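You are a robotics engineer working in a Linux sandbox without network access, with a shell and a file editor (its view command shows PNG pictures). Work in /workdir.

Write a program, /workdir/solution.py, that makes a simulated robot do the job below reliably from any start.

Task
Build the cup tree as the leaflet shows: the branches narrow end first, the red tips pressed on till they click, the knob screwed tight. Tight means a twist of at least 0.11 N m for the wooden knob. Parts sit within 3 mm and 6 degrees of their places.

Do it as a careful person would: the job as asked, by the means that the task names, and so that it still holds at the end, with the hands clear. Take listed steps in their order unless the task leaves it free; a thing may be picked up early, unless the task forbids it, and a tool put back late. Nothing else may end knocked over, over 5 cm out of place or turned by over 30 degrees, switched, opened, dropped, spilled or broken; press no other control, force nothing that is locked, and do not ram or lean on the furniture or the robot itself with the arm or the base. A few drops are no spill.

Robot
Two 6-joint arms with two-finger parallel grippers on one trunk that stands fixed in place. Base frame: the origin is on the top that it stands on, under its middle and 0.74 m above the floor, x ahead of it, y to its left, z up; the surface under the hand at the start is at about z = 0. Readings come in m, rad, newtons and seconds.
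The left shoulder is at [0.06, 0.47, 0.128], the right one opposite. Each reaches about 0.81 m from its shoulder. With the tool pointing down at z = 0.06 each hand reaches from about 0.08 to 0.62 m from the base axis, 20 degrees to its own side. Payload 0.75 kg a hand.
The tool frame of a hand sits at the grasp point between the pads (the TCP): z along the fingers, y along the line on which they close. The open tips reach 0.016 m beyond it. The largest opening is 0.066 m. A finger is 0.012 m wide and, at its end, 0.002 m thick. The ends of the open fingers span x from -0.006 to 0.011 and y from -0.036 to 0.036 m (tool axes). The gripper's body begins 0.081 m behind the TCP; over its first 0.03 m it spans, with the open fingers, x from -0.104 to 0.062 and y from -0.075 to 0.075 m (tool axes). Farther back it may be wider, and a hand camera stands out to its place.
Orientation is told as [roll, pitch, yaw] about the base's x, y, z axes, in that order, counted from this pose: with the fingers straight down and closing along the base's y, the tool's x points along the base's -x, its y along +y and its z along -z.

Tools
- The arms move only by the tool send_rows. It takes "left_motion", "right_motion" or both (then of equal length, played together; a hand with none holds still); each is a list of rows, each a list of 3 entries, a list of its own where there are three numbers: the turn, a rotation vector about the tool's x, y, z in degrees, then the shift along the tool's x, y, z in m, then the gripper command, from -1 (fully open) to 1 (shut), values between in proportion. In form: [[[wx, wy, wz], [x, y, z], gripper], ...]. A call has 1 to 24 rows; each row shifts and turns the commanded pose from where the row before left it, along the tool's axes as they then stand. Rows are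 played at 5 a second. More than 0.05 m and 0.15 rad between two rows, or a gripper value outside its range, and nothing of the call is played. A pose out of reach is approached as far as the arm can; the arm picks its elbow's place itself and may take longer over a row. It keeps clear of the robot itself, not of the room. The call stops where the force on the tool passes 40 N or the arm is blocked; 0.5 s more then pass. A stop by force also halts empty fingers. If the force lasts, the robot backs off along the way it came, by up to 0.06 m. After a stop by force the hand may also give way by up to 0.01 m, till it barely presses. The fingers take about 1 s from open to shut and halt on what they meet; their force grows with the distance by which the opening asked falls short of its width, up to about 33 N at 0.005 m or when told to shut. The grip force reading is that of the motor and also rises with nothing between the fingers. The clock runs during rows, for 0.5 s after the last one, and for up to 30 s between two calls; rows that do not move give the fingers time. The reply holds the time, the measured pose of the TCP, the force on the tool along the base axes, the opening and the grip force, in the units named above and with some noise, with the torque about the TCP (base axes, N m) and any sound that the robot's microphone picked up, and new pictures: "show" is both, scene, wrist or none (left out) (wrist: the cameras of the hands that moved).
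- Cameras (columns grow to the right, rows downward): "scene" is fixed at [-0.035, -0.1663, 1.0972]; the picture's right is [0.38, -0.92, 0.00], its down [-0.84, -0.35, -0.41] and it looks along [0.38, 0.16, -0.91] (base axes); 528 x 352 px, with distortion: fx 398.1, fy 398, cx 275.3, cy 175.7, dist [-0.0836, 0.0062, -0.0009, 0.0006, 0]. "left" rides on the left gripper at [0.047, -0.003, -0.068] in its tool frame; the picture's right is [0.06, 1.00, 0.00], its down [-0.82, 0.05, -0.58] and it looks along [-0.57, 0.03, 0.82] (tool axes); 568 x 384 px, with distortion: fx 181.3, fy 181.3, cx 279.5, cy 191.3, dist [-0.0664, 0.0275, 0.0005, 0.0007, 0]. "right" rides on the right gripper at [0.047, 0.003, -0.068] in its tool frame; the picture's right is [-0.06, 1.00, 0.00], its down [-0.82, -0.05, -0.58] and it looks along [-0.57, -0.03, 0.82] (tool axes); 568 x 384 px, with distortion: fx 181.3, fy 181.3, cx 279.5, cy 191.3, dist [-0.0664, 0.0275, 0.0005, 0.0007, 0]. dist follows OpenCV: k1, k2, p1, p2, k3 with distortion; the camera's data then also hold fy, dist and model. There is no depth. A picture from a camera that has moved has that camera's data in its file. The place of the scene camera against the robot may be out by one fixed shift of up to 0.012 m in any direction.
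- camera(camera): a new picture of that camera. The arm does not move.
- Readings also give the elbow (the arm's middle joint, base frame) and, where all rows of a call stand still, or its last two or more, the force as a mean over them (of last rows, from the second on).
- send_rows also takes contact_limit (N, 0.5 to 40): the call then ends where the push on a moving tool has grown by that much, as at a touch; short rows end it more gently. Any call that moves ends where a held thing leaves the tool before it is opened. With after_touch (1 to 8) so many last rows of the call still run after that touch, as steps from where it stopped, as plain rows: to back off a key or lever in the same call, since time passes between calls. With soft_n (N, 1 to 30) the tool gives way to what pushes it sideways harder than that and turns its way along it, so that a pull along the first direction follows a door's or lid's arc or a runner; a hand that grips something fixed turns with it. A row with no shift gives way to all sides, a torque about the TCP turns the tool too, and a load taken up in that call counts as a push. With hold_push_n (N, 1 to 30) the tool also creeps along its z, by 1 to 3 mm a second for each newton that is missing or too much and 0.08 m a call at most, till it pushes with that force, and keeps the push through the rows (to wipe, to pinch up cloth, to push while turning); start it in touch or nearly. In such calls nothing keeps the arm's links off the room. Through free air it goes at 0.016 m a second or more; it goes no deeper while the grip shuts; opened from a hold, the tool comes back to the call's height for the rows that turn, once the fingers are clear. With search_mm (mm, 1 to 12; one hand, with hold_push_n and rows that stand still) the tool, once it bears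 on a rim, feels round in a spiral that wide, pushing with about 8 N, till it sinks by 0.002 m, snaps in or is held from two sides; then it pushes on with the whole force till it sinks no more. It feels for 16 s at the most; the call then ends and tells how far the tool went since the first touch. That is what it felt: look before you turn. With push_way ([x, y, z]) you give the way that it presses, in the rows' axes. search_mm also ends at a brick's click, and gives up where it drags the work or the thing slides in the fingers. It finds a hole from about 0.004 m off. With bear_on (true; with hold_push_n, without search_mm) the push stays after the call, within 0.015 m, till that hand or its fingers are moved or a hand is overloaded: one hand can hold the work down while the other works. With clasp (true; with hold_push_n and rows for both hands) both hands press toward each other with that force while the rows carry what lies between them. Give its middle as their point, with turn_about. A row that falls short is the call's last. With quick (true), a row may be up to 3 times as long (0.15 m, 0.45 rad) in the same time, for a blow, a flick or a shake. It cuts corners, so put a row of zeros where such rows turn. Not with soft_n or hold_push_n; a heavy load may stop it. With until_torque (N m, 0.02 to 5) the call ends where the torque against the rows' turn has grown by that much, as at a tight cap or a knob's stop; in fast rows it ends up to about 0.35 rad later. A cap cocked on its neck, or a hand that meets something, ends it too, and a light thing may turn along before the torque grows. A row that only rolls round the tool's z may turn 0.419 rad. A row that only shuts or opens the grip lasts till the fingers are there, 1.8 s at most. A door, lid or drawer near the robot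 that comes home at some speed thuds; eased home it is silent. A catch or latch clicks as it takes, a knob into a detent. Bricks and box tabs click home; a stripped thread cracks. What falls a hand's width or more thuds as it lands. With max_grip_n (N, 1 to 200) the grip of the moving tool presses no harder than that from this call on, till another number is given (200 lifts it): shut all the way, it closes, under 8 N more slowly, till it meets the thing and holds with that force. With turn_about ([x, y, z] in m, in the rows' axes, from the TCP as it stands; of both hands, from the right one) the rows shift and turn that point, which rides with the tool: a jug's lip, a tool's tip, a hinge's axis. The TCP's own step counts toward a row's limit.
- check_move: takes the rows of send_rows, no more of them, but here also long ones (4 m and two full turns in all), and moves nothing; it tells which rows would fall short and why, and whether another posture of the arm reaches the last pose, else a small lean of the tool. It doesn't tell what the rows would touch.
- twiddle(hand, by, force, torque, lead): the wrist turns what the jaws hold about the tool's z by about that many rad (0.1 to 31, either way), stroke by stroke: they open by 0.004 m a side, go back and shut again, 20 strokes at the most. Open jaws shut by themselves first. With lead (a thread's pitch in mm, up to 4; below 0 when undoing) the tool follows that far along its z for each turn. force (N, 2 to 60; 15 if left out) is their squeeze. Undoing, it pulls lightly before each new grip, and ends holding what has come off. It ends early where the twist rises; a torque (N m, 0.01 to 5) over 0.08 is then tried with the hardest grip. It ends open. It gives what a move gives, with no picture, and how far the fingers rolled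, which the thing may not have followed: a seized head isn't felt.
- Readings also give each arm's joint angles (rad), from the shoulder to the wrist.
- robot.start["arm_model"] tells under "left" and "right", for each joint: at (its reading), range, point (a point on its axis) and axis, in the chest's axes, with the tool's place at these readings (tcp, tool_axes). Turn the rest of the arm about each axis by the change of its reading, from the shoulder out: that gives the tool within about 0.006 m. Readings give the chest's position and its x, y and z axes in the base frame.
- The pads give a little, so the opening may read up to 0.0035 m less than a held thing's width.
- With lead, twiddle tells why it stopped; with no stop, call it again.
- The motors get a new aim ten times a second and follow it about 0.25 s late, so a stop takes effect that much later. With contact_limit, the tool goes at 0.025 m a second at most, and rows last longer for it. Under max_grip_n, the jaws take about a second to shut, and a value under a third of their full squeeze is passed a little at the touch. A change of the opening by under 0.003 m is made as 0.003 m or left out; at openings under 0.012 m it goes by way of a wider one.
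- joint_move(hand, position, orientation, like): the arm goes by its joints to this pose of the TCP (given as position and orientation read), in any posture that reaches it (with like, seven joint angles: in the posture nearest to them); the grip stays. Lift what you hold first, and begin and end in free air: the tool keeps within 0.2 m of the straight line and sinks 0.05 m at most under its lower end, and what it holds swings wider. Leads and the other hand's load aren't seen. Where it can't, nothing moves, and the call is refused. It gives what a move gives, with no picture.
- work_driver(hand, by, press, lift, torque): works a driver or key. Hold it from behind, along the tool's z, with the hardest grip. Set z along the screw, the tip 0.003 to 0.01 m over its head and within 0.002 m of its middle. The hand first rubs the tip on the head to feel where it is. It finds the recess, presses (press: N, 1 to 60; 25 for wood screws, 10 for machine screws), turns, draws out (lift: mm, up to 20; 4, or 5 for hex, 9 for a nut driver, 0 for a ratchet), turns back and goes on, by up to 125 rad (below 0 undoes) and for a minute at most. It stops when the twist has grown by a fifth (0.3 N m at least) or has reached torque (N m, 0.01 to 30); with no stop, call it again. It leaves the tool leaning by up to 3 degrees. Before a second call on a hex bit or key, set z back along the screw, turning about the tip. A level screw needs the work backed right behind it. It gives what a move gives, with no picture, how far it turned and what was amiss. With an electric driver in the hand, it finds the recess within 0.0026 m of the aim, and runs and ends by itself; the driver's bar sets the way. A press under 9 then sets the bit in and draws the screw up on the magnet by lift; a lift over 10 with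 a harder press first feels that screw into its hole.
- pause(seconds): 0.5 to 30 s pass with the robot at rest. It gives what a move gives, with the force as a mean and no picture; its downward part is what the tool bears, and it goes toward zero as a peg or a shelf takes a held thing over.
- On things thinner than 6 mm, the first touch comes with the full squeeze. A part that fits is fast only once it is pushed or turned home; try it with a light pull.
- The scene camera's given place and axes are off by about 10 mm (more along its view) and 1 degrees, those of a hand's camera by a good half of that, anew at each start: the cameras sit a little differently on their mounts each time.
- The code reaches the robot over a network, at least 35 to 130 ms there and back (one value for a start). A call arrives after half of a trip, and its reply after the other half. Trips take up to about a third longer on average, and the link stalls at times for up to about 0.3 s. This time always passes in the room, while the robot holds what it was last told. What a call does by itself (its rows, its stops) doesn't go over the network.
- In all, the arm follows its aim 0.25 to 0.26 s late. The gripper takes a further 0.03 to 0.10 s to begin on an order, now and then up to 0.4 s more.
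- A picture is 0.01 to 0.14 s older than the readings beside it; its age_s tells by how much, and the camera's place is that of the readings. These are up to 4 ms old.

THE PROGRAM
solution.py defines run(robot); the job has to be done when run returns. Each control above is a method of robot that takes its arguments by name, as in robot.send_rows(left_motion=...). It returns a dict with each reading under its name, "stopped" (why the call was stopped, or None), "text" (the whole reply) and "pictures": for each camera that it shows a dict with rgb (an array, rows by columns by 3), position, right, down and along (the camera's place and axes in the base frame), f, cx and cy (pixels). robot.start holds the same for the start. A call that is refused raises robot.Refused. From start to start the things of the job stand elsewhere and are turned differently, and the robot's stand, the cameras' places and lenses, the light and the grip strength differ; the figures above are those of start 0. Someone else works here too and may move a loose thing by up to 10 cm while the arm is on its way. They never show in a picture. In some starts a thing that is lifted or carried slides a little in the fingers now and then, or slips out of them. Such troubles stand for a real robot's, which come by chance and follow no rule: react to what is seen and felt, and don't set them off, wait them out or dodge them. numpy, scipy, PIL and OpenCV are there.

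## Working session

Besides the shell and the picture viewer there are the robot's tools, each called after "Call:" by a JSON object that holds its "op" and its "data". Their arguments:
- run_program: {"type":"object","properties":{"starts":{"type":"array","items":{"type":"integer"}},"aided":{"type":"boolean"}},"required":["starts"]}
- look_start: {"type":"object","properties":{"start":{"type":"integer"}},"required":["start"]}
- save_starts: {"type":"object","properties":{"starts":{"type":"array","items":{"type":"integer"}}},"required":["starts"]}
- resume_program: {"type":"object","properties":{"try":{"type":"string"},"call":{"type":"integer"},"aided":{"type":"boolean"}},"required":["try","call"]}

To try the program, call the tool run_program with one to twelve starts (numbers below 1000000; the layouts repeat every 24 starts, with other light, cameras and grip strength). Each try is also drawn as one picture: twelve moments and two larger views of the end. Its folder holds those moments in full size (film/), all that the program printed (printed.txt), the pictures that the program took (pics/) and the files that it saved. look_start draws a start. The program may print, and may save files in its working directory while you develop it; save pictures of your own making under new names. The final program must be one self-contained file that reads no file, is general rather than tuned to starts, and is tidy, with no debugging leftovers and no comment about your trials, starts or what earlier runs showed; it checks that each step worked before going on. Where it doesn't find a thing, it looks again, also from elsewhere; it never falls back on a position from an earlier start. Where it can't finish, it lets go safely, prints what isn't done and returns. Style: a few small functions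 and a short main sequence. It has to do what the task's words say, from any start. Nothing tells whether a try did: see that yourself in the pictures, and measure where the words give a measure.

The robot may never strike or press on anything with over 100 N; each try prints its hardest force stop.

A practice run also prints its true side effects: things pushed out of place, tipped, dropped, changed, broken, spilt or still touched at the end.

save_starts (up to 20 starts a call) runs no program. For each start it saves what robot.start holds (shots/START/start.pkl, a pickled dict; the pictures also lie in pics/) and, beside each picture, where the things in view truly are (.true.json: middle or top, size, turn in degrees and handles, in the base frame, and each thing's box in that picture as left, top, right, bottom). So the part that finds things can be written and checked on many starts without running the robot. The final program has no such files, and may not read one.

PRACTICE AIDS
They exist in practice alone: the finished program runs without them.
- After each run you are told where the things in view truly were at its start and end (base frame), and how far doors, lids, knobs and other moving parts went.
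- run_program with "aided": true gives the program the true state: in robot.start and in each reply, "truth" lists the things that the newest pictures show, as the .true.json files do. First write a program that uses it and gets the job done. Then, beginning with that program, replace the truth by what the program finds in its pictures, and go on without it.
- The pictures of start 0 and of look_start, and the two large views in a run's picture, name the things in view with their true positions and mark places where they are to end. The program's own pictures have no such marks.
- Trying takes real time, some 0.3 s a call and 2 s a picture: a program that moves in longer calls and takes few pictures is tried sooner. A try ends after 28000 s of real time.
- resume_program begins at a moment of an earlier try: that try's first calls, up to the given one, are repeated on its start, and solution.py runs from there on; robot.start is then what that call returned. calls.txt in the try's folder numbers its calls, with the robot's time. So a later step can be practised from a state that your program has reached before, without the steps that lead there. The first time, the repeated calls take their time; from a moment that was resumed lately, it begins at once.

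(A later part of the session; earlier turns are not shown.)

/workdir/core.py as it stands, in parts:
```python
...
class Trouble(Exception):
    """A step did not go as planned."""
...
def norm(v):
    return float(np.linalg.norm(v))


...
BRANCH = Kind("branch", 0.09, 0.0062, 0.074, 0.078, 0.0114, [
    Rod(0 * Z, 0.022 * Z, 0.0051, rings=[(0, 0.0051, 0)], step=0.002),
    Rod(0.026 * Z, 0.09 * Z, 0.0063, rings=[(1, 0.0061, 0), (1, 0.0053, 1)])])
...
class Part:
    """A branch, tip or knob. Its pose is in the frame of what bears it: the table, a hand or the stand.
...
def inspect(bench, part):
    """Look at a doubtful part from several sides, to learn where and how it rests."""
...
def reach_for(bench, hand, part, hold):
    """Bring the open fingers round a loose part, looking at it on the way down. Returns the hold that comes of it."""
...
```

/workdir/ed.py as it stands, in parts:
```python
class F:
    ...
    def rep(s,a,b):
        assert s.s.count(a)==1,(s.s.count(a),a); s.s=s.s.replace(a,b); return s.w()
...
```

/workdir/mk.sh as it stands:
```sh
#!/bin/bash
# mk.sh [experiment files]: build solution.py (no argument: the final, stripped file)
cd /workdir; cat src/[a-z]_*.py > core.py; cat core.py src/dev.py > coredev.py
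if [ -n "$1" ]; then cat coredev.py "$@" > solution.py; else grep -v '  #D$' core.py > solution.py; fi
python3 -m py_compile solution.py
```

```bash
cd /workdir && cat src/i_build.py src/j_knob.py src/dev.py ex/main.py ex/slip.py
```

```text
# ------------------------------------------------------------------ the stand

NEAR_STAND = freedom([0.003 * X, 0.003 * Y, 0.0004 * Z], [0.006 * X, 0.006 * Y, 0.02 * Z])
POST_GRASP, POST_WIDTH = 0.188, 0.0214


def see_stand(bench):
    """Look at the stand from where the hand is. Returns the picture and the stand's pose as it shows there."""
    hand, guess = bench.hand, bench.stand
    view = hand.look()
    blockers = placed(bench.tree[len(STAND):], guess)
    if hand.part:
        check_hold(hand, view)
        blockers += placed(hand.part.rods, hand.pose)
    fit = Fit([(view, STAND, blockers)], guess, guess @ STAND_MIDDLE, NEAR_STAND)
    dbg('stand', round(fit.match, 2), fit.count, mm(fit.pose @ STAND_MIDDLE - guess @ STAND_MIDDLE), deg(rotvec(fit.pose.R @ guess.R.T)))  #D
    if fit.match < 0.45:
        raise Trouble("the stand is not where it was")
    bench.stand = Pose(fit.pose @ STAND_MIDDLE, fit.pose.R).upright
    return view, fit.pose


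def over_post(bench, opening):
    """The hand's room for work on the top of the post."""
    sides = [rod for part in [*bench.branches.values(), *bench.tips.values()] for rod in part.rods]
    return Space(bench.hand.arm, bench.surroundings() + placed(STAND[-4:] + sides, bench.stand), opening)


def way_to_post(bench, shift, angle):
    """How to take the post for this shift and turn: the hold and the way. A post too far off for
    upright fingers is taken with leaning ones; these can only shift it."""
    for hold in [on_roll_axis(bench.hand, POST_GRASP)] + [leaning(POST_GRASP, lean) for lean in (-0.3, 0.3, -0.6, 0.6)]:
        way = best_way(over_post(bench, 0.044), bench.stand, hold, [0.03 * Z, 0 * Z, shift + 0.025 * Z], ALL_ROUND,
                       lambda tool, q: -abs(q[5] + angle / 2))
        if way:
            return hold, way
    raise Trouble("the hand cannot get at the post")


def ease_over(hand, point):
    """How much at ease the arm is with upright fingers over a knob on a stand at this point."""
    out = (point - hand.arm.shoulder) * [1, 1, 0]
    tool = Pose(point + 0.03 * Z, about(2, bearing(out))) @ on_roll_axis(hand, POST_TOP + KNOB.grasp).inv
    return min(hand.arm.ease(hand.arm.joints(tool)), 4 * (norm(out) - 0.2))


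def place_in_reach(bench, away_from=Z):
    """The stand's own pose if the hand can work on it there, else the nearest one with a clear way to it.
    It leaves room for a hand round the point `away_from`."""
    here = bench.stand.p
    if ease_over(bench.hand, here) > 0.1 and norm(here - away_from) > ELBOW_ROOM:
        return bench.stand
    shifts = Chart((0, 0), 0.2, 0.005).points.reshape(-1, 3)
    ways = here + np.linspace(0, 1, 6)[:, None, None] * shifts + 0.005 * Z
    room = np.min([thing.distance(ways) for thing in bench.surroundings()], 0) - BASE_RADIUS
    blocked = (room.min(0) < np.minimum(room[0], 0.008)) | (np.linalg.norm(here + shifts - away_from, axis=1) < ELBOW_ROOM + 0.012)
    for k in np.argsort(np.linalg.norm(shifts, axis=1) + 1.5 * np.maximum(0.04 - room[-1], 0) + blocked):
        if ease_over(bench.hand, here + shifts[k]) > 0.2:
            return bench.stand + shifts[k]
    raise Trouble("there is no place for the stand within reach")


def carry_stand(hand, shift, angle):
    """Lift the gripped stand clear of the table, shift and turn it, and set it down again."""
    rest, height = hand.aimed, hand.pose.p[2] + (0.018 if norm(shift) > 0.01 else 0.006)
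    while hand.pose.p[2] < height and hand.aimed.p[2] < rest.p[2] + 0.05:
        rise(hand, 0.006)
    lift = hand.aimed.p[2] - rest.p[2]
    dbg('lifted', mm(hand.pose.p[2] - height), mm(lift), np.round(hand.force, 1), hand.opening, 'angle', deg(angle), 'shift', mm(shift), np.round(hand.q, 2))  #D
    hand.shift(shift, 0.006)
    hand.roll(np.clip(hand.aim[5] + angle, -2.9, 2.9), 0.15)
    hand.shift(-lift * Z, 0.004)


def move_stand(bench, goal):
    """Take the stand by its post and bring it to the goal."""
    hand = bench.hand
    for _ in range(4):
        shift, angle = goal.p - bench.stand.p, wrap(goal.yaw - bench.stand.yaw)
        if abs(angle) < 0.14 and norm(shift) < 0.01:
            return
        put_away(bench)
        hold, way = way_to_post(bench, shift, angle)
        hand.set_opening(0.044)
        bench.travel(hand, way.postures[0])
        grasp = see_stand(bench)[1] @ (POST_GRASP * Z)
        hand.settle(Pose(grasp - POST_GRASP * Z, bench.stand.R).spun(way.spin) @ hold.inv, within=0.0012)
        hand.set_opening(0)
        if abs(hand.opening - POST_WIDTH) > 0.004:
            raise Trouble("the fingers did not close on the post")
        held = hand.pose.inv @ bench.stand
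        carry_stand(hand, shift, angle if way.tool.z[2] < -0.99 else 0)
        bench.stand = Pose(hand.pose @ held @ (POST_GRASP * Z), (hand.pose @ held).R).upright
        let_go(hand, 0.03 * Z)
        dbg('expect', mm(bench.stand.p), deg(bench.stand.yaw))  #D
        bench.stand = locate_tree(bench, [hand.look()], 0.2 + 0.4 * abs(angle))
        bench.awkward.clear()
    raise Trouble("the stand does not go where it should")


# ------------------------------------------------------ the branches and tips

SPINS = np.radians(np.arange(130, 231, 10))
SPOTS = np.array([(x, y, 0) for x in np.arange(-4, 4.1, 0.25) for y in np.arange(-4, 4.1, 0.25)]) / 1000
ENGAGED = 0.006
STEEPER, FIRM_SHOVE = np.radians(16), 55
FINGER_END = Pose([0.004, 0, 0.017], about(1, np.pi))


def around_socket(bench, stand, k, opening):
    """The hand's room for work at socket k, with the stand like this."""
    others = [part for parts in (bench.branches, bench.tips) for j, part in parts.items() if j != k]
    return Space(bench.hand.arm, bench.surroundings() + placed(STAND + [rod for part in others for rod in part.rods], stand), opening)


def way_to_fit(bench, stand, kind, k, hold):
    """The best way to bring a part held like this to its place at socket k."""
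    mouth, depth = (stand @ SOCKETS[k], SOCKET_DEPTH) if kind is BRANCH else (stand @ BRANCH_SEATS[k] @ BRANCH_END, TIP_DEPTH)
    return best_way(around_socket(bench, stand, k, kind.width + 0.016), mouth, hold, np.outer([0.03, 0, -depth - 0.002], mouth.z),
                    SPINS, lambda tool, q: -4 * (tool.z[2] + 0.9))


def way_to_press(bench, stand, k):
    """The best way to press on the tip of branch k with shut fingers. They press more steeply than the
    branch runs, which keeps the stand from tipping or sliding."""
    target = Pose(stand @ TIP_SEATS[k] @ (TIP.length * Z), (stand @ SOCKETS[k]).R @ about(1, STEEPER))
    return best_way(around_socket(bench, stand, k, 0), target, FINGER_END, np.outer([0.025, 0, -0.006], target.z), ALL_ROUND,
                    lambda tool, q: 0.5 * tool.R[:, 0] @ target.R[:, 0])


def handy_sockets(bench, stand, kind, sockets):
    """Those of the sockets that the hand can serve well with the stand like this: socket to merit."""
    ways = {k: way_to_fit(bench, stand, kind, k, leaning(kind.grasp)) for k in sockets}
    return {k: way.merit for k, way in ways.items()
            if way and way.roomy and way.merit > 1.6 and (kind is BRANCH or way_to_press(bench, stand, k))}


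def next_socket(bench, kind, sockets):
    """One of these sockets that the hand can serve, a lower one first, after turning the stand if need be."""
    handy = handy_sockets(bench, bench.stand, kind, sockets - bench.awkward)
    if not handy:
        place = place_in_reach(bench)
        turned = [place.spun(yaw) for yaw in np.radians(np.arange(0, 360, 15))]
        merits = np.array([sum(handy_sockets(bench, stand, kind, sockets).values()) for stand in turned])
        steady = merits + 0.3 * (np.roll(merits, 1) + np.roll(merits, -1))
        steady[[-1, 0, 1]] = 0
        dbg('yaws', np.round(merits, 1))  #D
        move_stand(bench, turned[np.argmax(steady * (merits > 0))])
        handy = handy_sockets(bench, bench.stand, kind, sockets)
    if not handy:
        raise Trouble("the hand cannot get at the sockets that are left")
    dbg('handy', {k: round(float(m), 2) for k, m in handy.items()})  #D
    return max(handy, key=lambda k: handy[k] - k % 2)


def see_branch(bench, k, sights):
    """Fit the branch in socket k to a new picture and the earlier sights of it. Returns its pose."""
    hand, (view, stand) = bench.hand, see_stand(bench)
    sights.append((view.moved_to(stand.inv @ view.pose), placed(hand.part.rods, stand.inv @ hand.pose) if hand.part else []))
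    fit = fit_in_socket(sights, k)
    dbg('branch', k, round(fit.match, 2), fit.count, 'foot', mm(BRANCH_SEATS[k].inv @ fit.pose.p), 'end', mm(BRANCH_SEATS[k].inv @ (fit.pose @ (0.09 * Z))))  #D
    if fit.match < 0.42:
        raise Trouble("the branch is not in its socket")
    bench.branches[k] = Part(BRANCH, fit.pose)
    return stand @ fit.pose


def line_up(hand, way, locate):
    """Bring the held part close before its place, whose mouth `locate` finds by sight. Returns the mouth."""
    hand.settle((locate() @ Pose(0.01 * Z)).spun(way.spin) @ hand.part.pose.inv, hand.part.pose.p, 0.002)
    return locate()


def peck(hand, mouth, spin, depth):
    """Feed the held part into the mouth to this depth, or until it meets something.
    Returns where its end has got to, in the mouth's frame."""
    hold, gap = hand.part.pose, 0.0025
    start = (mouth @ Pose(gap * Z)).spun(spin) @ hold.inv
    hand.creep(start, -mouth.z, hold.p)
    dbg('crept', mm(mouth.inv @ (hand.pose @ hold.p)))  #D
    gone = hand.feed(start, -mouth.z, gap + min(depth, ENGAGED), 0.0035)
    if gone >= gap + ENGAGED:
        gone = hand.feed(start, -mouth.z, gap + depth - 0.0015, 0.006, gone)
    end = mouth.inv @ (hand.pose @ hold.p)
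    dbg('peck', mm(end))  #D
    return end


def nearness(a, b, width):
    return np.exp(-0.5 * ((a - b) ** 2).sum(-1) / width ** 2)


def slide_on(bench, way, locate, depth, is_on):
    """Bring the held part to its place and slide it in or on, until `is_on` says so of the mouth.
    After each meeting with a rim, it is tried at the spot that is then the likeliest."""
    hand, chance = bench.hand, nearness(SPOTS, 0, 0.0015)
    bench.travel(hand, way.postures[0])
    for attempt in range(12):
        if attempt % 3 == 0:
            mouth = line_up(hand, way, locate)
        spot = SPOTS[np.argmax(nearness(SPOTS[:, None], SPOTS, 0.001) @ chance)]
        dbg('spot', mm(spot))  #D
        end = spot + peck(hand, mouth @ Pose(spot), way.spin, depth)
        if is_on(mouth):
            return
        chance *= 1 - 0.85 * nearness(SPOTS, end * [1, 1, 0], 0.0012)
        hand.steer(hand.pose + (0.009 - end[2]) * mouth.z, touching=True)
    hand.part.balked = True
    hand.shift(0.025 * mouth.z)
    raise Trouble("the %s does not go on" % hand.part.kind.name)


def sunk(hand, mouth):
    """How far the held part's end is past the mouth."""
    return -(mouth.inv @ (hand.pose @ hand.part.pose.p))[2]


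def take_for(bench, kind, k):
    """Fetch a part for socket k. Returns the way to it with the part as it then lies in the fingers."""
    hand = bench.hand
    fetch(bench, kind)
    way = way_to_fit(bench, bench.stand, kind, k, hand.part.pose)
    if way is None:
        bench.awkward.add(k)
        raise Trouble("the %s cannot be brought to its place as it is held" % kind.name)
    return way


def fit_branch(bench, k):
    hand = bench.hand
    slide_on(bench, take_for(bench, BRANCH, k), lambda: see_stand(bench)[1] @ SOCKETS[k], SOCKET_DEPTH,
             lambda mouth: sunk(hand, mouth) > ENGAGED - 0.001)
    let_go(hand, -0.035 * hand.pose.z)
    see_branch(bench, k, [])


def fit_tip(bench, k):
    hand, sights = bench.hand, []

    def is_on(mouth):
        if sunk(hand, mouth) > ENGAGED - 0.001:
            check_hold(hand, hand.look())
        if (hand.pose @ hand.part.pose).z @ mouth.z < 0.97:
            hand.part.balked = True
            hand.shift(0.03 * mouth.z)
            raise Trouble("the red tip has turned in the fingers")
        return sunk(hand, mouth) > ENGAGED - 0.001

    way = take_for(bench, TIP, k)
    hand.heard = []
    slide_on(bench, way, lambda: see_branch(bench, k, sights) @ BRANCH_END, TIP_DEPTH, is_on)
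    bench.tips[k] = Part(TIP, bench.stand.inv @ hand.pose @ hand.part.pose)
    if "snap" in hand.heard:
        bench.clicked.add(k)
    let_go(hand, -0.03 * hand.pose.z)


def see_tip(bench, k):
    """Look at the tip on branch k. Returns the middle of its top."""
    view, stand = see_stand(bench)
    guess = stand @ bench.tips[k].pose
    free = freedom([0.002 * guess.R[:, 0], 0.002 * guess.R[:, 1], 0.002 * guess.z], 0.02 * guess.R.T[:2])
    fit = Fit([(view, TIP.shape, ())], guess, guess.p, free, (10, 4))
    dbg('tip', k, round(fit.match, 2), fit.count, mm((stand @ TIP_SEATS[k]).inv @ fit.pose.p))  #D
    if fit.match < 0.5 or not shows_colour([view], redness, fit.pose @ (TIP.length / 2 * Z)):
        raise Trouble("the red tip is not on its branch")
    bench.tips[k].pose = stand.inv @ fit.pose
    return fit.pose @ (TIP.length * Z)


def push_tip(bench, k, way, forces):
    """Set the shut fingers on the tip and push with each of these forces, until it clicks. True if it did."""
    hand, push, upward = bench.hand, way.tool.z, bench.stand.R @ SOCKETS[k].R[:, 0]

    def before_tip(gap):
        return way.tool + (see_tip(bench, k) + 0.001 * upward - gap * push - way.tool @ FINGER_END.p)

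    hand.settle(before_tip(0.011), FINGER_END.p, 0.002)
    start = before_tip(0.003)
    hand.creep(start, push, FINGER_END.p)
    hand.heard = []
    hand.feed(start, push, 0.014, 0.003)
    rest, give = hand.aim, hand.give(FINGER_END.p, push)
    for force in forces:
        if "snap" in hand.heard or not hand.follow([rest + force * give], touching=True):
            break
        dbg('  press', force, mm((hand.pose @ FINGER_END.p - start @ FINGER_END.p) @ (bench.stand @ SOCKETS[k]).R), np.round(hand.force @ (bench.stand @ SOCKETS[k]).R, 1), hand.heard)  #D
    hand.slide(start + -0.022 * push, 0.01)
    dbg('CLICK' if "snap" in hand.heard else 'NO CLICK', k, force)  #D
    return "snap" in hand.heard


def press_tip(bench, k):
    """Press on the tip ever harder, and at last with one firm shove, until it clicks."""
    hand, way = bench.hand, way_to_press(bench, bench.stand, k)
    if way is None:
        bench.awkward.add(k)
        raise Trouble("the hand cannot press that tip")
    put_away(bench)
    hand.set_opening(0)
    bench.travel(hand, way.postures[0])
    if not (push_tip(bench, k, way, range(10, 46, 5)) or push_tip(bench, k, way, [FIRM_SHOVE])):
        print("A tip took a firm shove without a click; it seems to be home already.")
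    bench.clicked.add(k)
    see_tip(bench, k)


# ------------------------------------------------------------------ the knob

THREAD_PITCH, STROKE_START, STROKE_END = 0.00125, 2.8, -2.5
SEATING_TORQUE, TIGHT_TORQUE, FINAL_TORQUE = 0.12, 0.2, 0.28
BEARING_FORCE, TEST_PULL = 6, 4
KNOB_OPENING = 0.048


def way_to_screw(bench, stand, hold):
    space = over_post(bench, KNOB_OPENING)
    return best_way(space, stand @ KNOB_SEAT, hold, [0.03 * Z, 0 * Z], ALL_ROUND, lambda tool, q: -0.2 * abs(q[5] - 2.4))


def twist(hand):
    """The torque with which the hand turns against what it holds."""
    return -np.array(hand.reply[hand.side + "_wrist_torque"]) @ hand.pose.z


def bear_and_turn(hand, rest, angles, force, **options):
    """Roll the wrist through these angles, bearing down on the knob so that the stand stays put."""
    posture = hand.posture_for(rest) + hand.give(PAD, -force * Z)
    return hand.loosely([np.r_[posture[:5], angle] for angle in angles], **options)


def final_twist(hand, rest):
    """Turn on in small steps until the twist is ample, or plainly slight. Returns the most that held for two steps."""
    twists = [0.0]
    for angle in hand.q[5] - 0.025 * np.arange(1, 21):
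        bear_and_turn(hand, rest, [angle] * (len(SWINGS) + 1), 2 * BEARING_FORCE)
        twists.append(twist(hand))
        if min(twists[-2:]) > FINAL_TORQUE or len(twists) > 4 and np.mean(twists[-3:]) < SEATING_TORQUE / 2:
            break
    dbg('twists', np.round(twists, 2), round(hand.q[5], 2))  #D
    return np.minimum(twists[1:], twists[:-1]).max()


def stroke(hand, rest):
    """Turn the gripped knob as far as the wrist goes, or until it is tight. True if it is."""
    for _ in range(10):
        angles = np.arange(hand.q[5], STROKE_END, -0.115)[1:24]
        if len(angles) < 2:
            break
        going = bear_and_turn(hand, rest, angles, BEARING_FORCE, until_torque=TIGHT_TORQUE)
        dbg('stroke', going, mm(hand.pose.p - rest.p), np.round(hand.force, 1), round(twist(hand), 2), round(hand.q[5], 2), hand.opening)  #D
        if (not going or twist(hand) > SEATING_TORQUE) and final_twist(hand, rest) > TIGHT_TORQUE:
            return True
    return False


def start_knob(bench):
    """Set the knob on the stud and give it a first turn. A light pull tells whether the thread has taken."""
    hand = bench.hand
    move_stand(bench, place_in_reach(bench))
    fetch(bench, KNOB)
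    way = way_to_screw(bench, bench.stand, hand.part.pose)
    if way is None:
        raise Trouble("the knob cannot be brought to the post")

    def is_on(mouth):
        dbg('knob sunk', mm(sunk(hand, mouth)), np.round(hand.force, 1))  #D
        first = hand.aim[5]
        stroke(hand, hand.pose)
        turned = hand.pose
        hand.nudge(turned, hand.give(PAD, TEST_PULL * Z))
        fast = hand.pose.p[2] - turned.p[2] < 0.002
        dbg('fast', fast, mm(hand.pose.p - turned.p), mm(sunk(hand, mouth)))  #D
        if fast:
            hand.nudge(turned)
        else:
            hand.roll(first, 0.3)
        return fast

    slide_on(bench, way, lambda: Pose(see_stand(bench)[1] @ (STUD_TOP * Z), bench.stand.R), ENGAGED, is_on)
    bench.knob = Part(KNOB, KNOB_STARTED)
    let_go(hand, 0.02 * Z)


def see_knob(bench):
    """Look at the knob on the post. Returns the middle of its foot."""
    view = bench.hand.look()
    bench.stand = locate_tree(bench, [view], 0.6)
    guess = bench.stand @ bench.knob.pose
    fit = Fit([(view, KNOB.shape, ())], guess, guess.p, freedom([0.002 * X, 0.002 * Y, 0.001 * Z]), (10, 4))
    dbg('knob', round(fit.match, 2), fit.count, mm(bench.stand.inv @ fit.pose.p))  #D
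    if fit.match < 0.3 or not shows_colour([view], woodiness, fit.pose @ (KNOB.grasp * Z)):
        raise Trouble("the knob is not on the post")
    return fit.pose.p


def tighten_knob(bench):
    """Screw the knob down stroke by stroke, with a new grip for each, until it is tight."""
    hand, hold = bench.hand, usual_hold(bench.hand, KNOB)
    way = way_to_screw(bench, bench.stand, hold)
    if way is None:
        raise Trouble("the hand cannot get at the knob")
    hand.set_opening(KNOB_OPENING)
    bench.travel(hand, way.postures[0])
    hand.roll(STROKE_START, 0.4)
    facing = about(2, (hand.pose @ hold).yaw)
    for strokes in range(14):
        if strokes % 3 == 0:
            rest = Pose(see_knob(bench), facing) @ hold.inv
            hand.creep(rest, -Z, PAD)
        hand.set_opening(0)
        if abs(hand.opening - KNOB.width) > 0.004:
            raise Trouble("the fingers did not close on the knob")
        bench.tight = stroke(hand, rest)
        hand.nudge(hand.pose)
        if bench.tight:
            return let_go(hand, 0.03 * Z)
        sink = min(THREAD_PITCH * (STROKE_START - hand.q[5]) / (2 * np.pi), bench.knob.pose.p[2] - POST_TOP)
        bench.knob.pose, rest = bench.knob.pose + -sink * Z, rest + -sink * Z
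        hand.set_opening(KNOB_OPENING)
        hand.roll(STROKE_START, 0.4)
        hand.nudge(rest)
    raise Trouble("the knob does not get tight")


# ---- dev only
import pickle
np.set_printoptions(suppress=True, linewidth=200)
SH=[]
def mm(v,k=1): return np.round(1000*np.asarray(v),k)
def deg(v): return np.round(np.degrees(v),1)
def truth(r,name): return [t for t in r.get('truth',[]) if name in t['name']]
def notes(r): return [l for l in r['text'].split('\n') if not any(l.startswith(a) for a in('time','left_','right_','chest','left joints','right joints','stops so far'))]
class Spy:
    def __init__(s,robot): s.r=robot; s.start=robot.start; s.Refused=robot.Refused; s.last=robot.start; s.n=0; s.tag=''; s.truth=robot.start.get('truth',[]); s.moves=[]; SPY[0]=s
    def __getattr__(s,name):
        def call(**k):
            r=getattr(s.r,name)(**k); s.n+=1
            if name=='camera':
                s.truth=r.get('truth',[]); SH.append((f'{s.tag}#{s.n}',k['camera'],{**{a:b for a,b in s.last.items() if a!='pictures'},**r}))
            elif name!='check_move':
                s.last=r; t=notes(r)
                if t: dbg('   NOTE',name,[x[:230] for x in t])
            return r
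        return call
def save(extra=None):
    pickle.dump(SH,open('shots.pkl','wb')); pickle.dump(extra,open('log.pkl','wb'))
def frame(z,xhint):
    z=unit(z); y=unit(np.cross(z,xhint)); return np.c_[np.cross(y,z),y,z]
def sph(az,tilt): az,tilt=np.radians([az,tilt]); return np.array([np.sin(tilt)*np.cos(az),np.sin(tilt)*np.sin(az),np.cos(tilt)])
def viewpose(target,az,tilt,dist,row=150):
    v=-sph(az,tilt); R=frame(v,sph(az,tilt+90))@about(1,np.arctan2(0.57,0.82)+np.arctan((row-191)/181.))
    return Pose(np.asarray(target)-v*dist-R@[0.047,0,-0.068],R)
def jump(h,goal): return h.play(h.arc(h.arm.joints(h.aim),h.arm.joints(goal)))
def draw(view,shape,pose,blockers=(),box=(190,0,190,260),sc=3,img=None):
    x,y,w,h=box
    if img is None:
        img=cv2.resize(view.rgb[y:y+h,x:x+w,::-1],None,fx=sc,fy=sc,interpolation=cv2.INTER_CUBIC); img=(255*(np.clip(img,0,255)/255.)**0.7).astype(np.uint8)
    for q in (outline(view,shape,pose,blockers)[1]-[x,y]+.5)*sc-.5: cv2.circle(img,tuple(int(round(a)) for a in q),1,(0,0,255),-1)
    return img
MOVES=[]
def _hook():
    old=Hand.play
    def play(h,postures,**k):
        ok=old(h,postures,**k); MOVES.append((h.side,h.reply['time'],h.aim.copy(),h.q.copy(),np.r_[h.force,h.reply[h.side+'_wrist_torque']],ok,dict(k))); return ok
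    Hand.play=play
_hook()
def save(extra=None):
    pickle.dump(SH,open('shots.pkl','wb')); pickle.dump(extra,open('log.pkl','wb')); pickle.dump(MOVES,open('moves.pkl','wb'))
def resumed(robot):
    robot=Spy(robot); r=robot.pause(seconds=.5); robot.start={**r,'pictures':{s:robot.camera(camera=s)['pictures'][s] for s in('left','right')}}; return robot

SPY=[None]
LOG=open('dbg.txt','a')
def dbg(*a):
    s=SPY[0]
    if s: print(f'[{s.n}]',*a,file=LOG,flush=True)
    else: print(*a)
SEEN=[]
def _hook2():
    global see_stand
    old=see_stand
    def see_stand(bench,*a,**k):
        h=bench.hand; before=bench.stand
        try: return old(bench,*a,**k)
        finally: SEEN.append(dict(i=len(SH)-1,camera=(h.camera.p,h.camera.R),offsets=h.arm.offsets.copy(),bias=(h.arm.bias.p,h.arm.bias.R),part=h.part and (h.part.kind.name,h.part.pose.p,h.part.pose.R),stand=(before.p,before.R),branches={k:(b.pose.p,b.pose.R) for k,b in bench.branches.items()}))
_hook2()
def save(extra=None):
    for n,v in dict(shots=SH,log=extra,moves=MOVES,seen=SEEN).items(): pickle.dump(v,open(n+'.pkl','wb'))
def dump_things(things): return [('B',t.pose.p,t.pose.R,t.size) if isinstance(t,Block) else ('R',t.start,t.end,t.radius) for t in things]
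def load_things(L): return [Block(Pose(t[1],t[2]),t[3]) if t[0]=='B' else Rod(*t[1:]) for t in L]
def _hook3():
    old=Space.route
    def route(s,a,b):
        try: return old(s,a,b)
        except Trouble:
            pickle.dump((s.arm.mirror,s.arm.offsets,s.arm.bias.p,s.arm.bias.R,s.spheres,dump_things(s.obstacles),a,b),open('route.pkl','wb')); raise
    Space.route=route
_hook3()
_run=run
def run(robot):
    import traceback
    robot=Spy(robot)
    try: _run(robot)
    except Exception: t=traceback.format_exc(); dbg(t); print(t.strip().split('\n')[-1])
    finally: save()
# test: the whole job, with parts let fall on purpose at random moments
def _hook4():
    old=Hand.play; rng=np.random.default_rng(); st=dict(part=None,n=0,at=0,plan={'branch':rng.integers(1,5),'red tip':rng.integers(1,5),'knob':1})
    def play(h,postures,**k):
        if h.part and h.side=='left':
            if st['part'] is not h.part:
                st.update(part=h.part,n=0); nm=h.part.kind.name; st['plan'][nm]-=1; st['at']=rng.integers(3,6) if st['plan'][nm]==0 else 0
            st['n']+=1
            if st['n']==st['at']:
                cut=rng.integers(1,len(postures)+1); part=h.part; old(h,postures[:cut],**k); h.part=None; g=h.grip
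                h.set_opening(h.opening+.012); h.grip=g; h.part=part; dbg('DROPPED',part.kind.name,mm(h.pose.p,0)); old(h,[h.aim])
        return old(h,postures,**k)
    Hand.play=play
_hook4()
```

```bash
cd /workdir && cat ed.py && python3 - <<'E'
from ed import F
F('g_').rep("bench.loose += [Part(BRANCH, fit.pose) for fit in fits if fit.match > 0.4]","bench.loose += [Part(BRANCH, fit.pose) for fit in fits if fit.match > 0.46]")
F('z_').rep("set(range(4)), 10","set(range(4)), 16")
F('h_').rep("""        merits = [way.merit if way else -9 for way in ways]
        part = parts[np.argmax(merits)]
        if part.doubtful:
            inspect(bench, part)
        elif max(merits) < 0.6:""","""        merits = np.array([way.merit if way else 0 for way in ways])
        part = parts[np.argmax(merits + whim(bench, len(parts)))]
        if part.doubtful:
            inspect(bench, part)
        elif merits[parts.index(part)] < 0.6:""")
E
grep -n "branches \[" runs/04[01]_*/dbg.txt | cut -c1-90 | head -40; cat lg.sh lg2.sh
```

```text
class F:
    def __init__(s,n): import glob; s.p=glob.glob('/workdir/src/'+n+'*')[0]; s.s=open(s.p).read()
    def rep(s,a,b):
        assert s.s.count(a)==1,(s.s.count(a),a); s.s=s.s.replace(a,b); return s.w()
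    def cut(s,a,b,new):
        i=s.s.index(a); j=s.s.index(b,i) if b else len(s.s); s.s=s.s[:i]+new+s.s[j:]; return s.w()
    def w(s): open(s.p,'w').write(s.s); return s
runs/040_start102/dbg.txt:2:[23] branches [0.64, 0.65, 0.63, 0.62]
runs/040_start102/dbg.txt:351:[692] branches [0.3, 0.28, 0.29, 0.28]
runs/040_start103/dbg.txt:2:[23] branches [0.67, 0.67, 0.64, 0.63]
runs/040_start103/dbg.txt:373:[746] branches [0.33, 0.38, 0.33, 0.3]
runs/040_start104/dbg.txt:2:[22] branches [0.67, 0.66, 0.64, 0.67]
runs/040_start104/dbg.txt:349:[686] branches [0.28, 0.34, 0.28, 0.21]
runs/040_start105/dbg.txt:2:[23] branches [0.67, 0.65, 0.65, 0.66]
runs/040_start105/dbg.txt:194:[358] branches [0.37, 0.37, 0.37, 0.3]
runs/040_start105/dbg.txt:357:[718] branches [0.36, 0.4, 0.33, 0.34]
runs/040_start106/dbg.txt:2:[24] branches [0.62, 0.64, 0.65, 0.66]
runs/040_start106/dbg.txt:156:[279] branches [0.23, 0.32, 0.29, 0.33]
runs/040_start106/dbg.txt:330:[604] branches [0.32, 0.29, 0.31, 0.27]
runs/040_start107/dbg.txt:2:[23] branches [0.6, 0.54, 0.56, 0.59]
runs/040_start107/dbg.txt:289:[497] branches [0.3, 0.3, 0.27, 0.23]
runs/040_start107/dbg.txt:351:[662] branches [0.29, 0.28, 0.24, 0.24]
runs/041_start108/dbg.txt:2:[23] branches [0.51, 0.53, 0.48, 0.48]
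runs/041_start108/dbg.txt:351:[647] branches [0.27, 0.27, 0.27, 0.23]
runs/041_start110/dbg.txt:2:[23] branches [0.51, 0.49, 0.49, 0.48]
runs/041_start110/dbg.txt:16:[63] branches [0.54, 0.5, 0.52, 0.53]
runs/041_start110/dbg.txt:252:[494] branches [0.25, 0.27, 0.3, 0.25]
runs/041_start110/dbg.txt:437:[873] branches [0.24, 0.3, 0.28, 0.24]
runs/041_start111/dbg.txt:2:[24] branches [0.64, 0.62, 0.56, 0.62]
runs/041_start111/dbg.txt:348:[677] branches [0.3, 0.25, 0.29, 0.29]
runs/041_start113/dbg.txt:2:[23] branches [0.54, 0.55, 0.57, 0.5]
runs/041_start113/dbg.txt:342:[618] branches [0.29, 0.28, 0.29, 0.25]
runs/041_start115/dbg.txt:2:[22] branches [0.63, 0.66, 0.61, 0.65]
runs/041_start115/dbg.txt:320:[578] branches [0.35, 0.27, 0.32, 0.25]
runs/041_start116/dbg.txt:2:[23] branches [0.55, 0.54, 0.54, 0.52]
runs/041_start116/dbg.txt:330:[534] branches [0.22, 0.26, 0.27, 0.25]
runs/041_start116/dbg.txt:429:[700] branches [0.26, 0.31, 0.29, 0.29]
runs/041_start116/dbg.txt:440:[723] branches [0.29, 0.24, 0.29, 0.29]
runs/041_start116/dbg.txt:451:[745] branches [0.29, 0.26, 0.29, 0.29]
runs/041_start116/dbg.txt:463:[780] branches [0.27, 0.24, 0.27, 0.26]
runs/041_start116/dbg.txt:474:[803] branches [0.28, 0.31, 0.32, 0.29]
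runs/041_start116/dbg.txt:485:[825] branches [0.17, 0.27, 0.26, 0.25]
runs/041_start116/dbg.txt:496:[848] branches [0.26, 0.26, 0.27, 0.27]
runs/041_start116/dbg.txt:507:[870] branches [0.23, 0.26, 0.29, 0.31]
runs/041_start117/dbg.txt:2:[23] branches [0.55, 0.57, 0.59, 0.56]
runs/041_start117/dbg.txt:339:[662] branches [0.37, 0.34, 0.33, 0.33]
runs/041_start118/dbg.txt:2:[23] branches [0.67, 0.65, 0.67, 0.63]
#!/bin/bash
# lg.sh RUN [extra grep -v patterns]: the short log
d=$(ls -d runs/$1* | head -1); shift
a=(); for p in "$@"; do a+=(-e "$p"); done
grep -v -e '  feed' -e '\] hold' -e 'see branch' -e '\] stand' -e 'spot \[0. 0. 0.\]' -e '^  File' -e '^    ' -e '\] found' -e '\] branches' "${a[@]}" $d/dbg.txt | cut -c1-170
#!/bin/bash
# very short log
for d in $(ls -d runs/$1*); do echo "== $d"; grep -e 'Trouble' -e 'CLICK' -e '\] peck' -e '\] bring' -e 'twists' -e '\] fast' -e 'NOTE' -e 'Error' -e '\] tree' -e '\] expect' $d/dbg.txt | grep -v -e "heard: snap'" -e 'torque grew' | sed -e 's/  */ /g' -e 's/\[ /[/g' | cut -c1-${2:-130} | awk '{printf "%s | ", $0} END {print ""}'; done
```

```bash
cd /workdir && python3 - <<'E'
from ed import F
g=F('g_')
g.rep("fit.match > 0.46]","fit.match > 0.4]")
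g.rep("self.leaflets, self.loose = [], []","self.leaflets, self.loose, self.tried = [], [], []")
g.rep('''    def missing(self, kind):
        """How many parts of this kind are nowhere to be found."""
        parts = [*self.loose, *self.branches.values(), *self.tips.values(), self.knob, self.hand.part, self.helper.part]
''','''    def tries_at(self, part):
        """How often a hand has already gone to where this loose part seems to be."""
        return sum(norm(part.middle - place) < 0.015 for place in self.tried)

    def missing(self, kind):
        """How many parts of this kind are not accounted for."""
        parts = [*self.branches.values(), *self.tips.values(), self.knob, self.hand.part, self.helper.part]
        parts += [part for part in self.loose if not self.tries_at(part)]
''')
h=F('h_')
h.rep('''        merits = np.array([way.merit if way else 0 for way in ways])
        part = parts[np.argmax(merits + whim(bench, len(parts)))]
        if part.doubtful:
            inspect(bench, part)
        elif merits[parts.index(part)] < 0.6:''','''        merits = {part: way.merit if way else 0 for part, way in zip(parts, ways)}
        part = max(parts, key=lambda part: merits[part] - 3 * bench.tries_at(part))
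        if part.doubtful:
            inspect(bench, part)
        elif merits[part] < 0.6:''')
h.rep('''    if evidence[:, best].sum() <= 0:
''','''    if evidence[:, best].sum() <= 0:
        bench.tried.append(part.middle)
''')
h.rep('''    hold = reach_for(bench, hand, part, hold)
''','''    bench.tried.append(part.middle)
    hold = reach_for(bench, hand, part, hold)
''')
h.rep('''    if hand is None:
        raise Trouble("neither''','''    if hand is None:
        bench.tried.append(part.middle)
        raise Trouble("neither''')
E
./mk.sh ex/main.py
```

```text
(no output)
```

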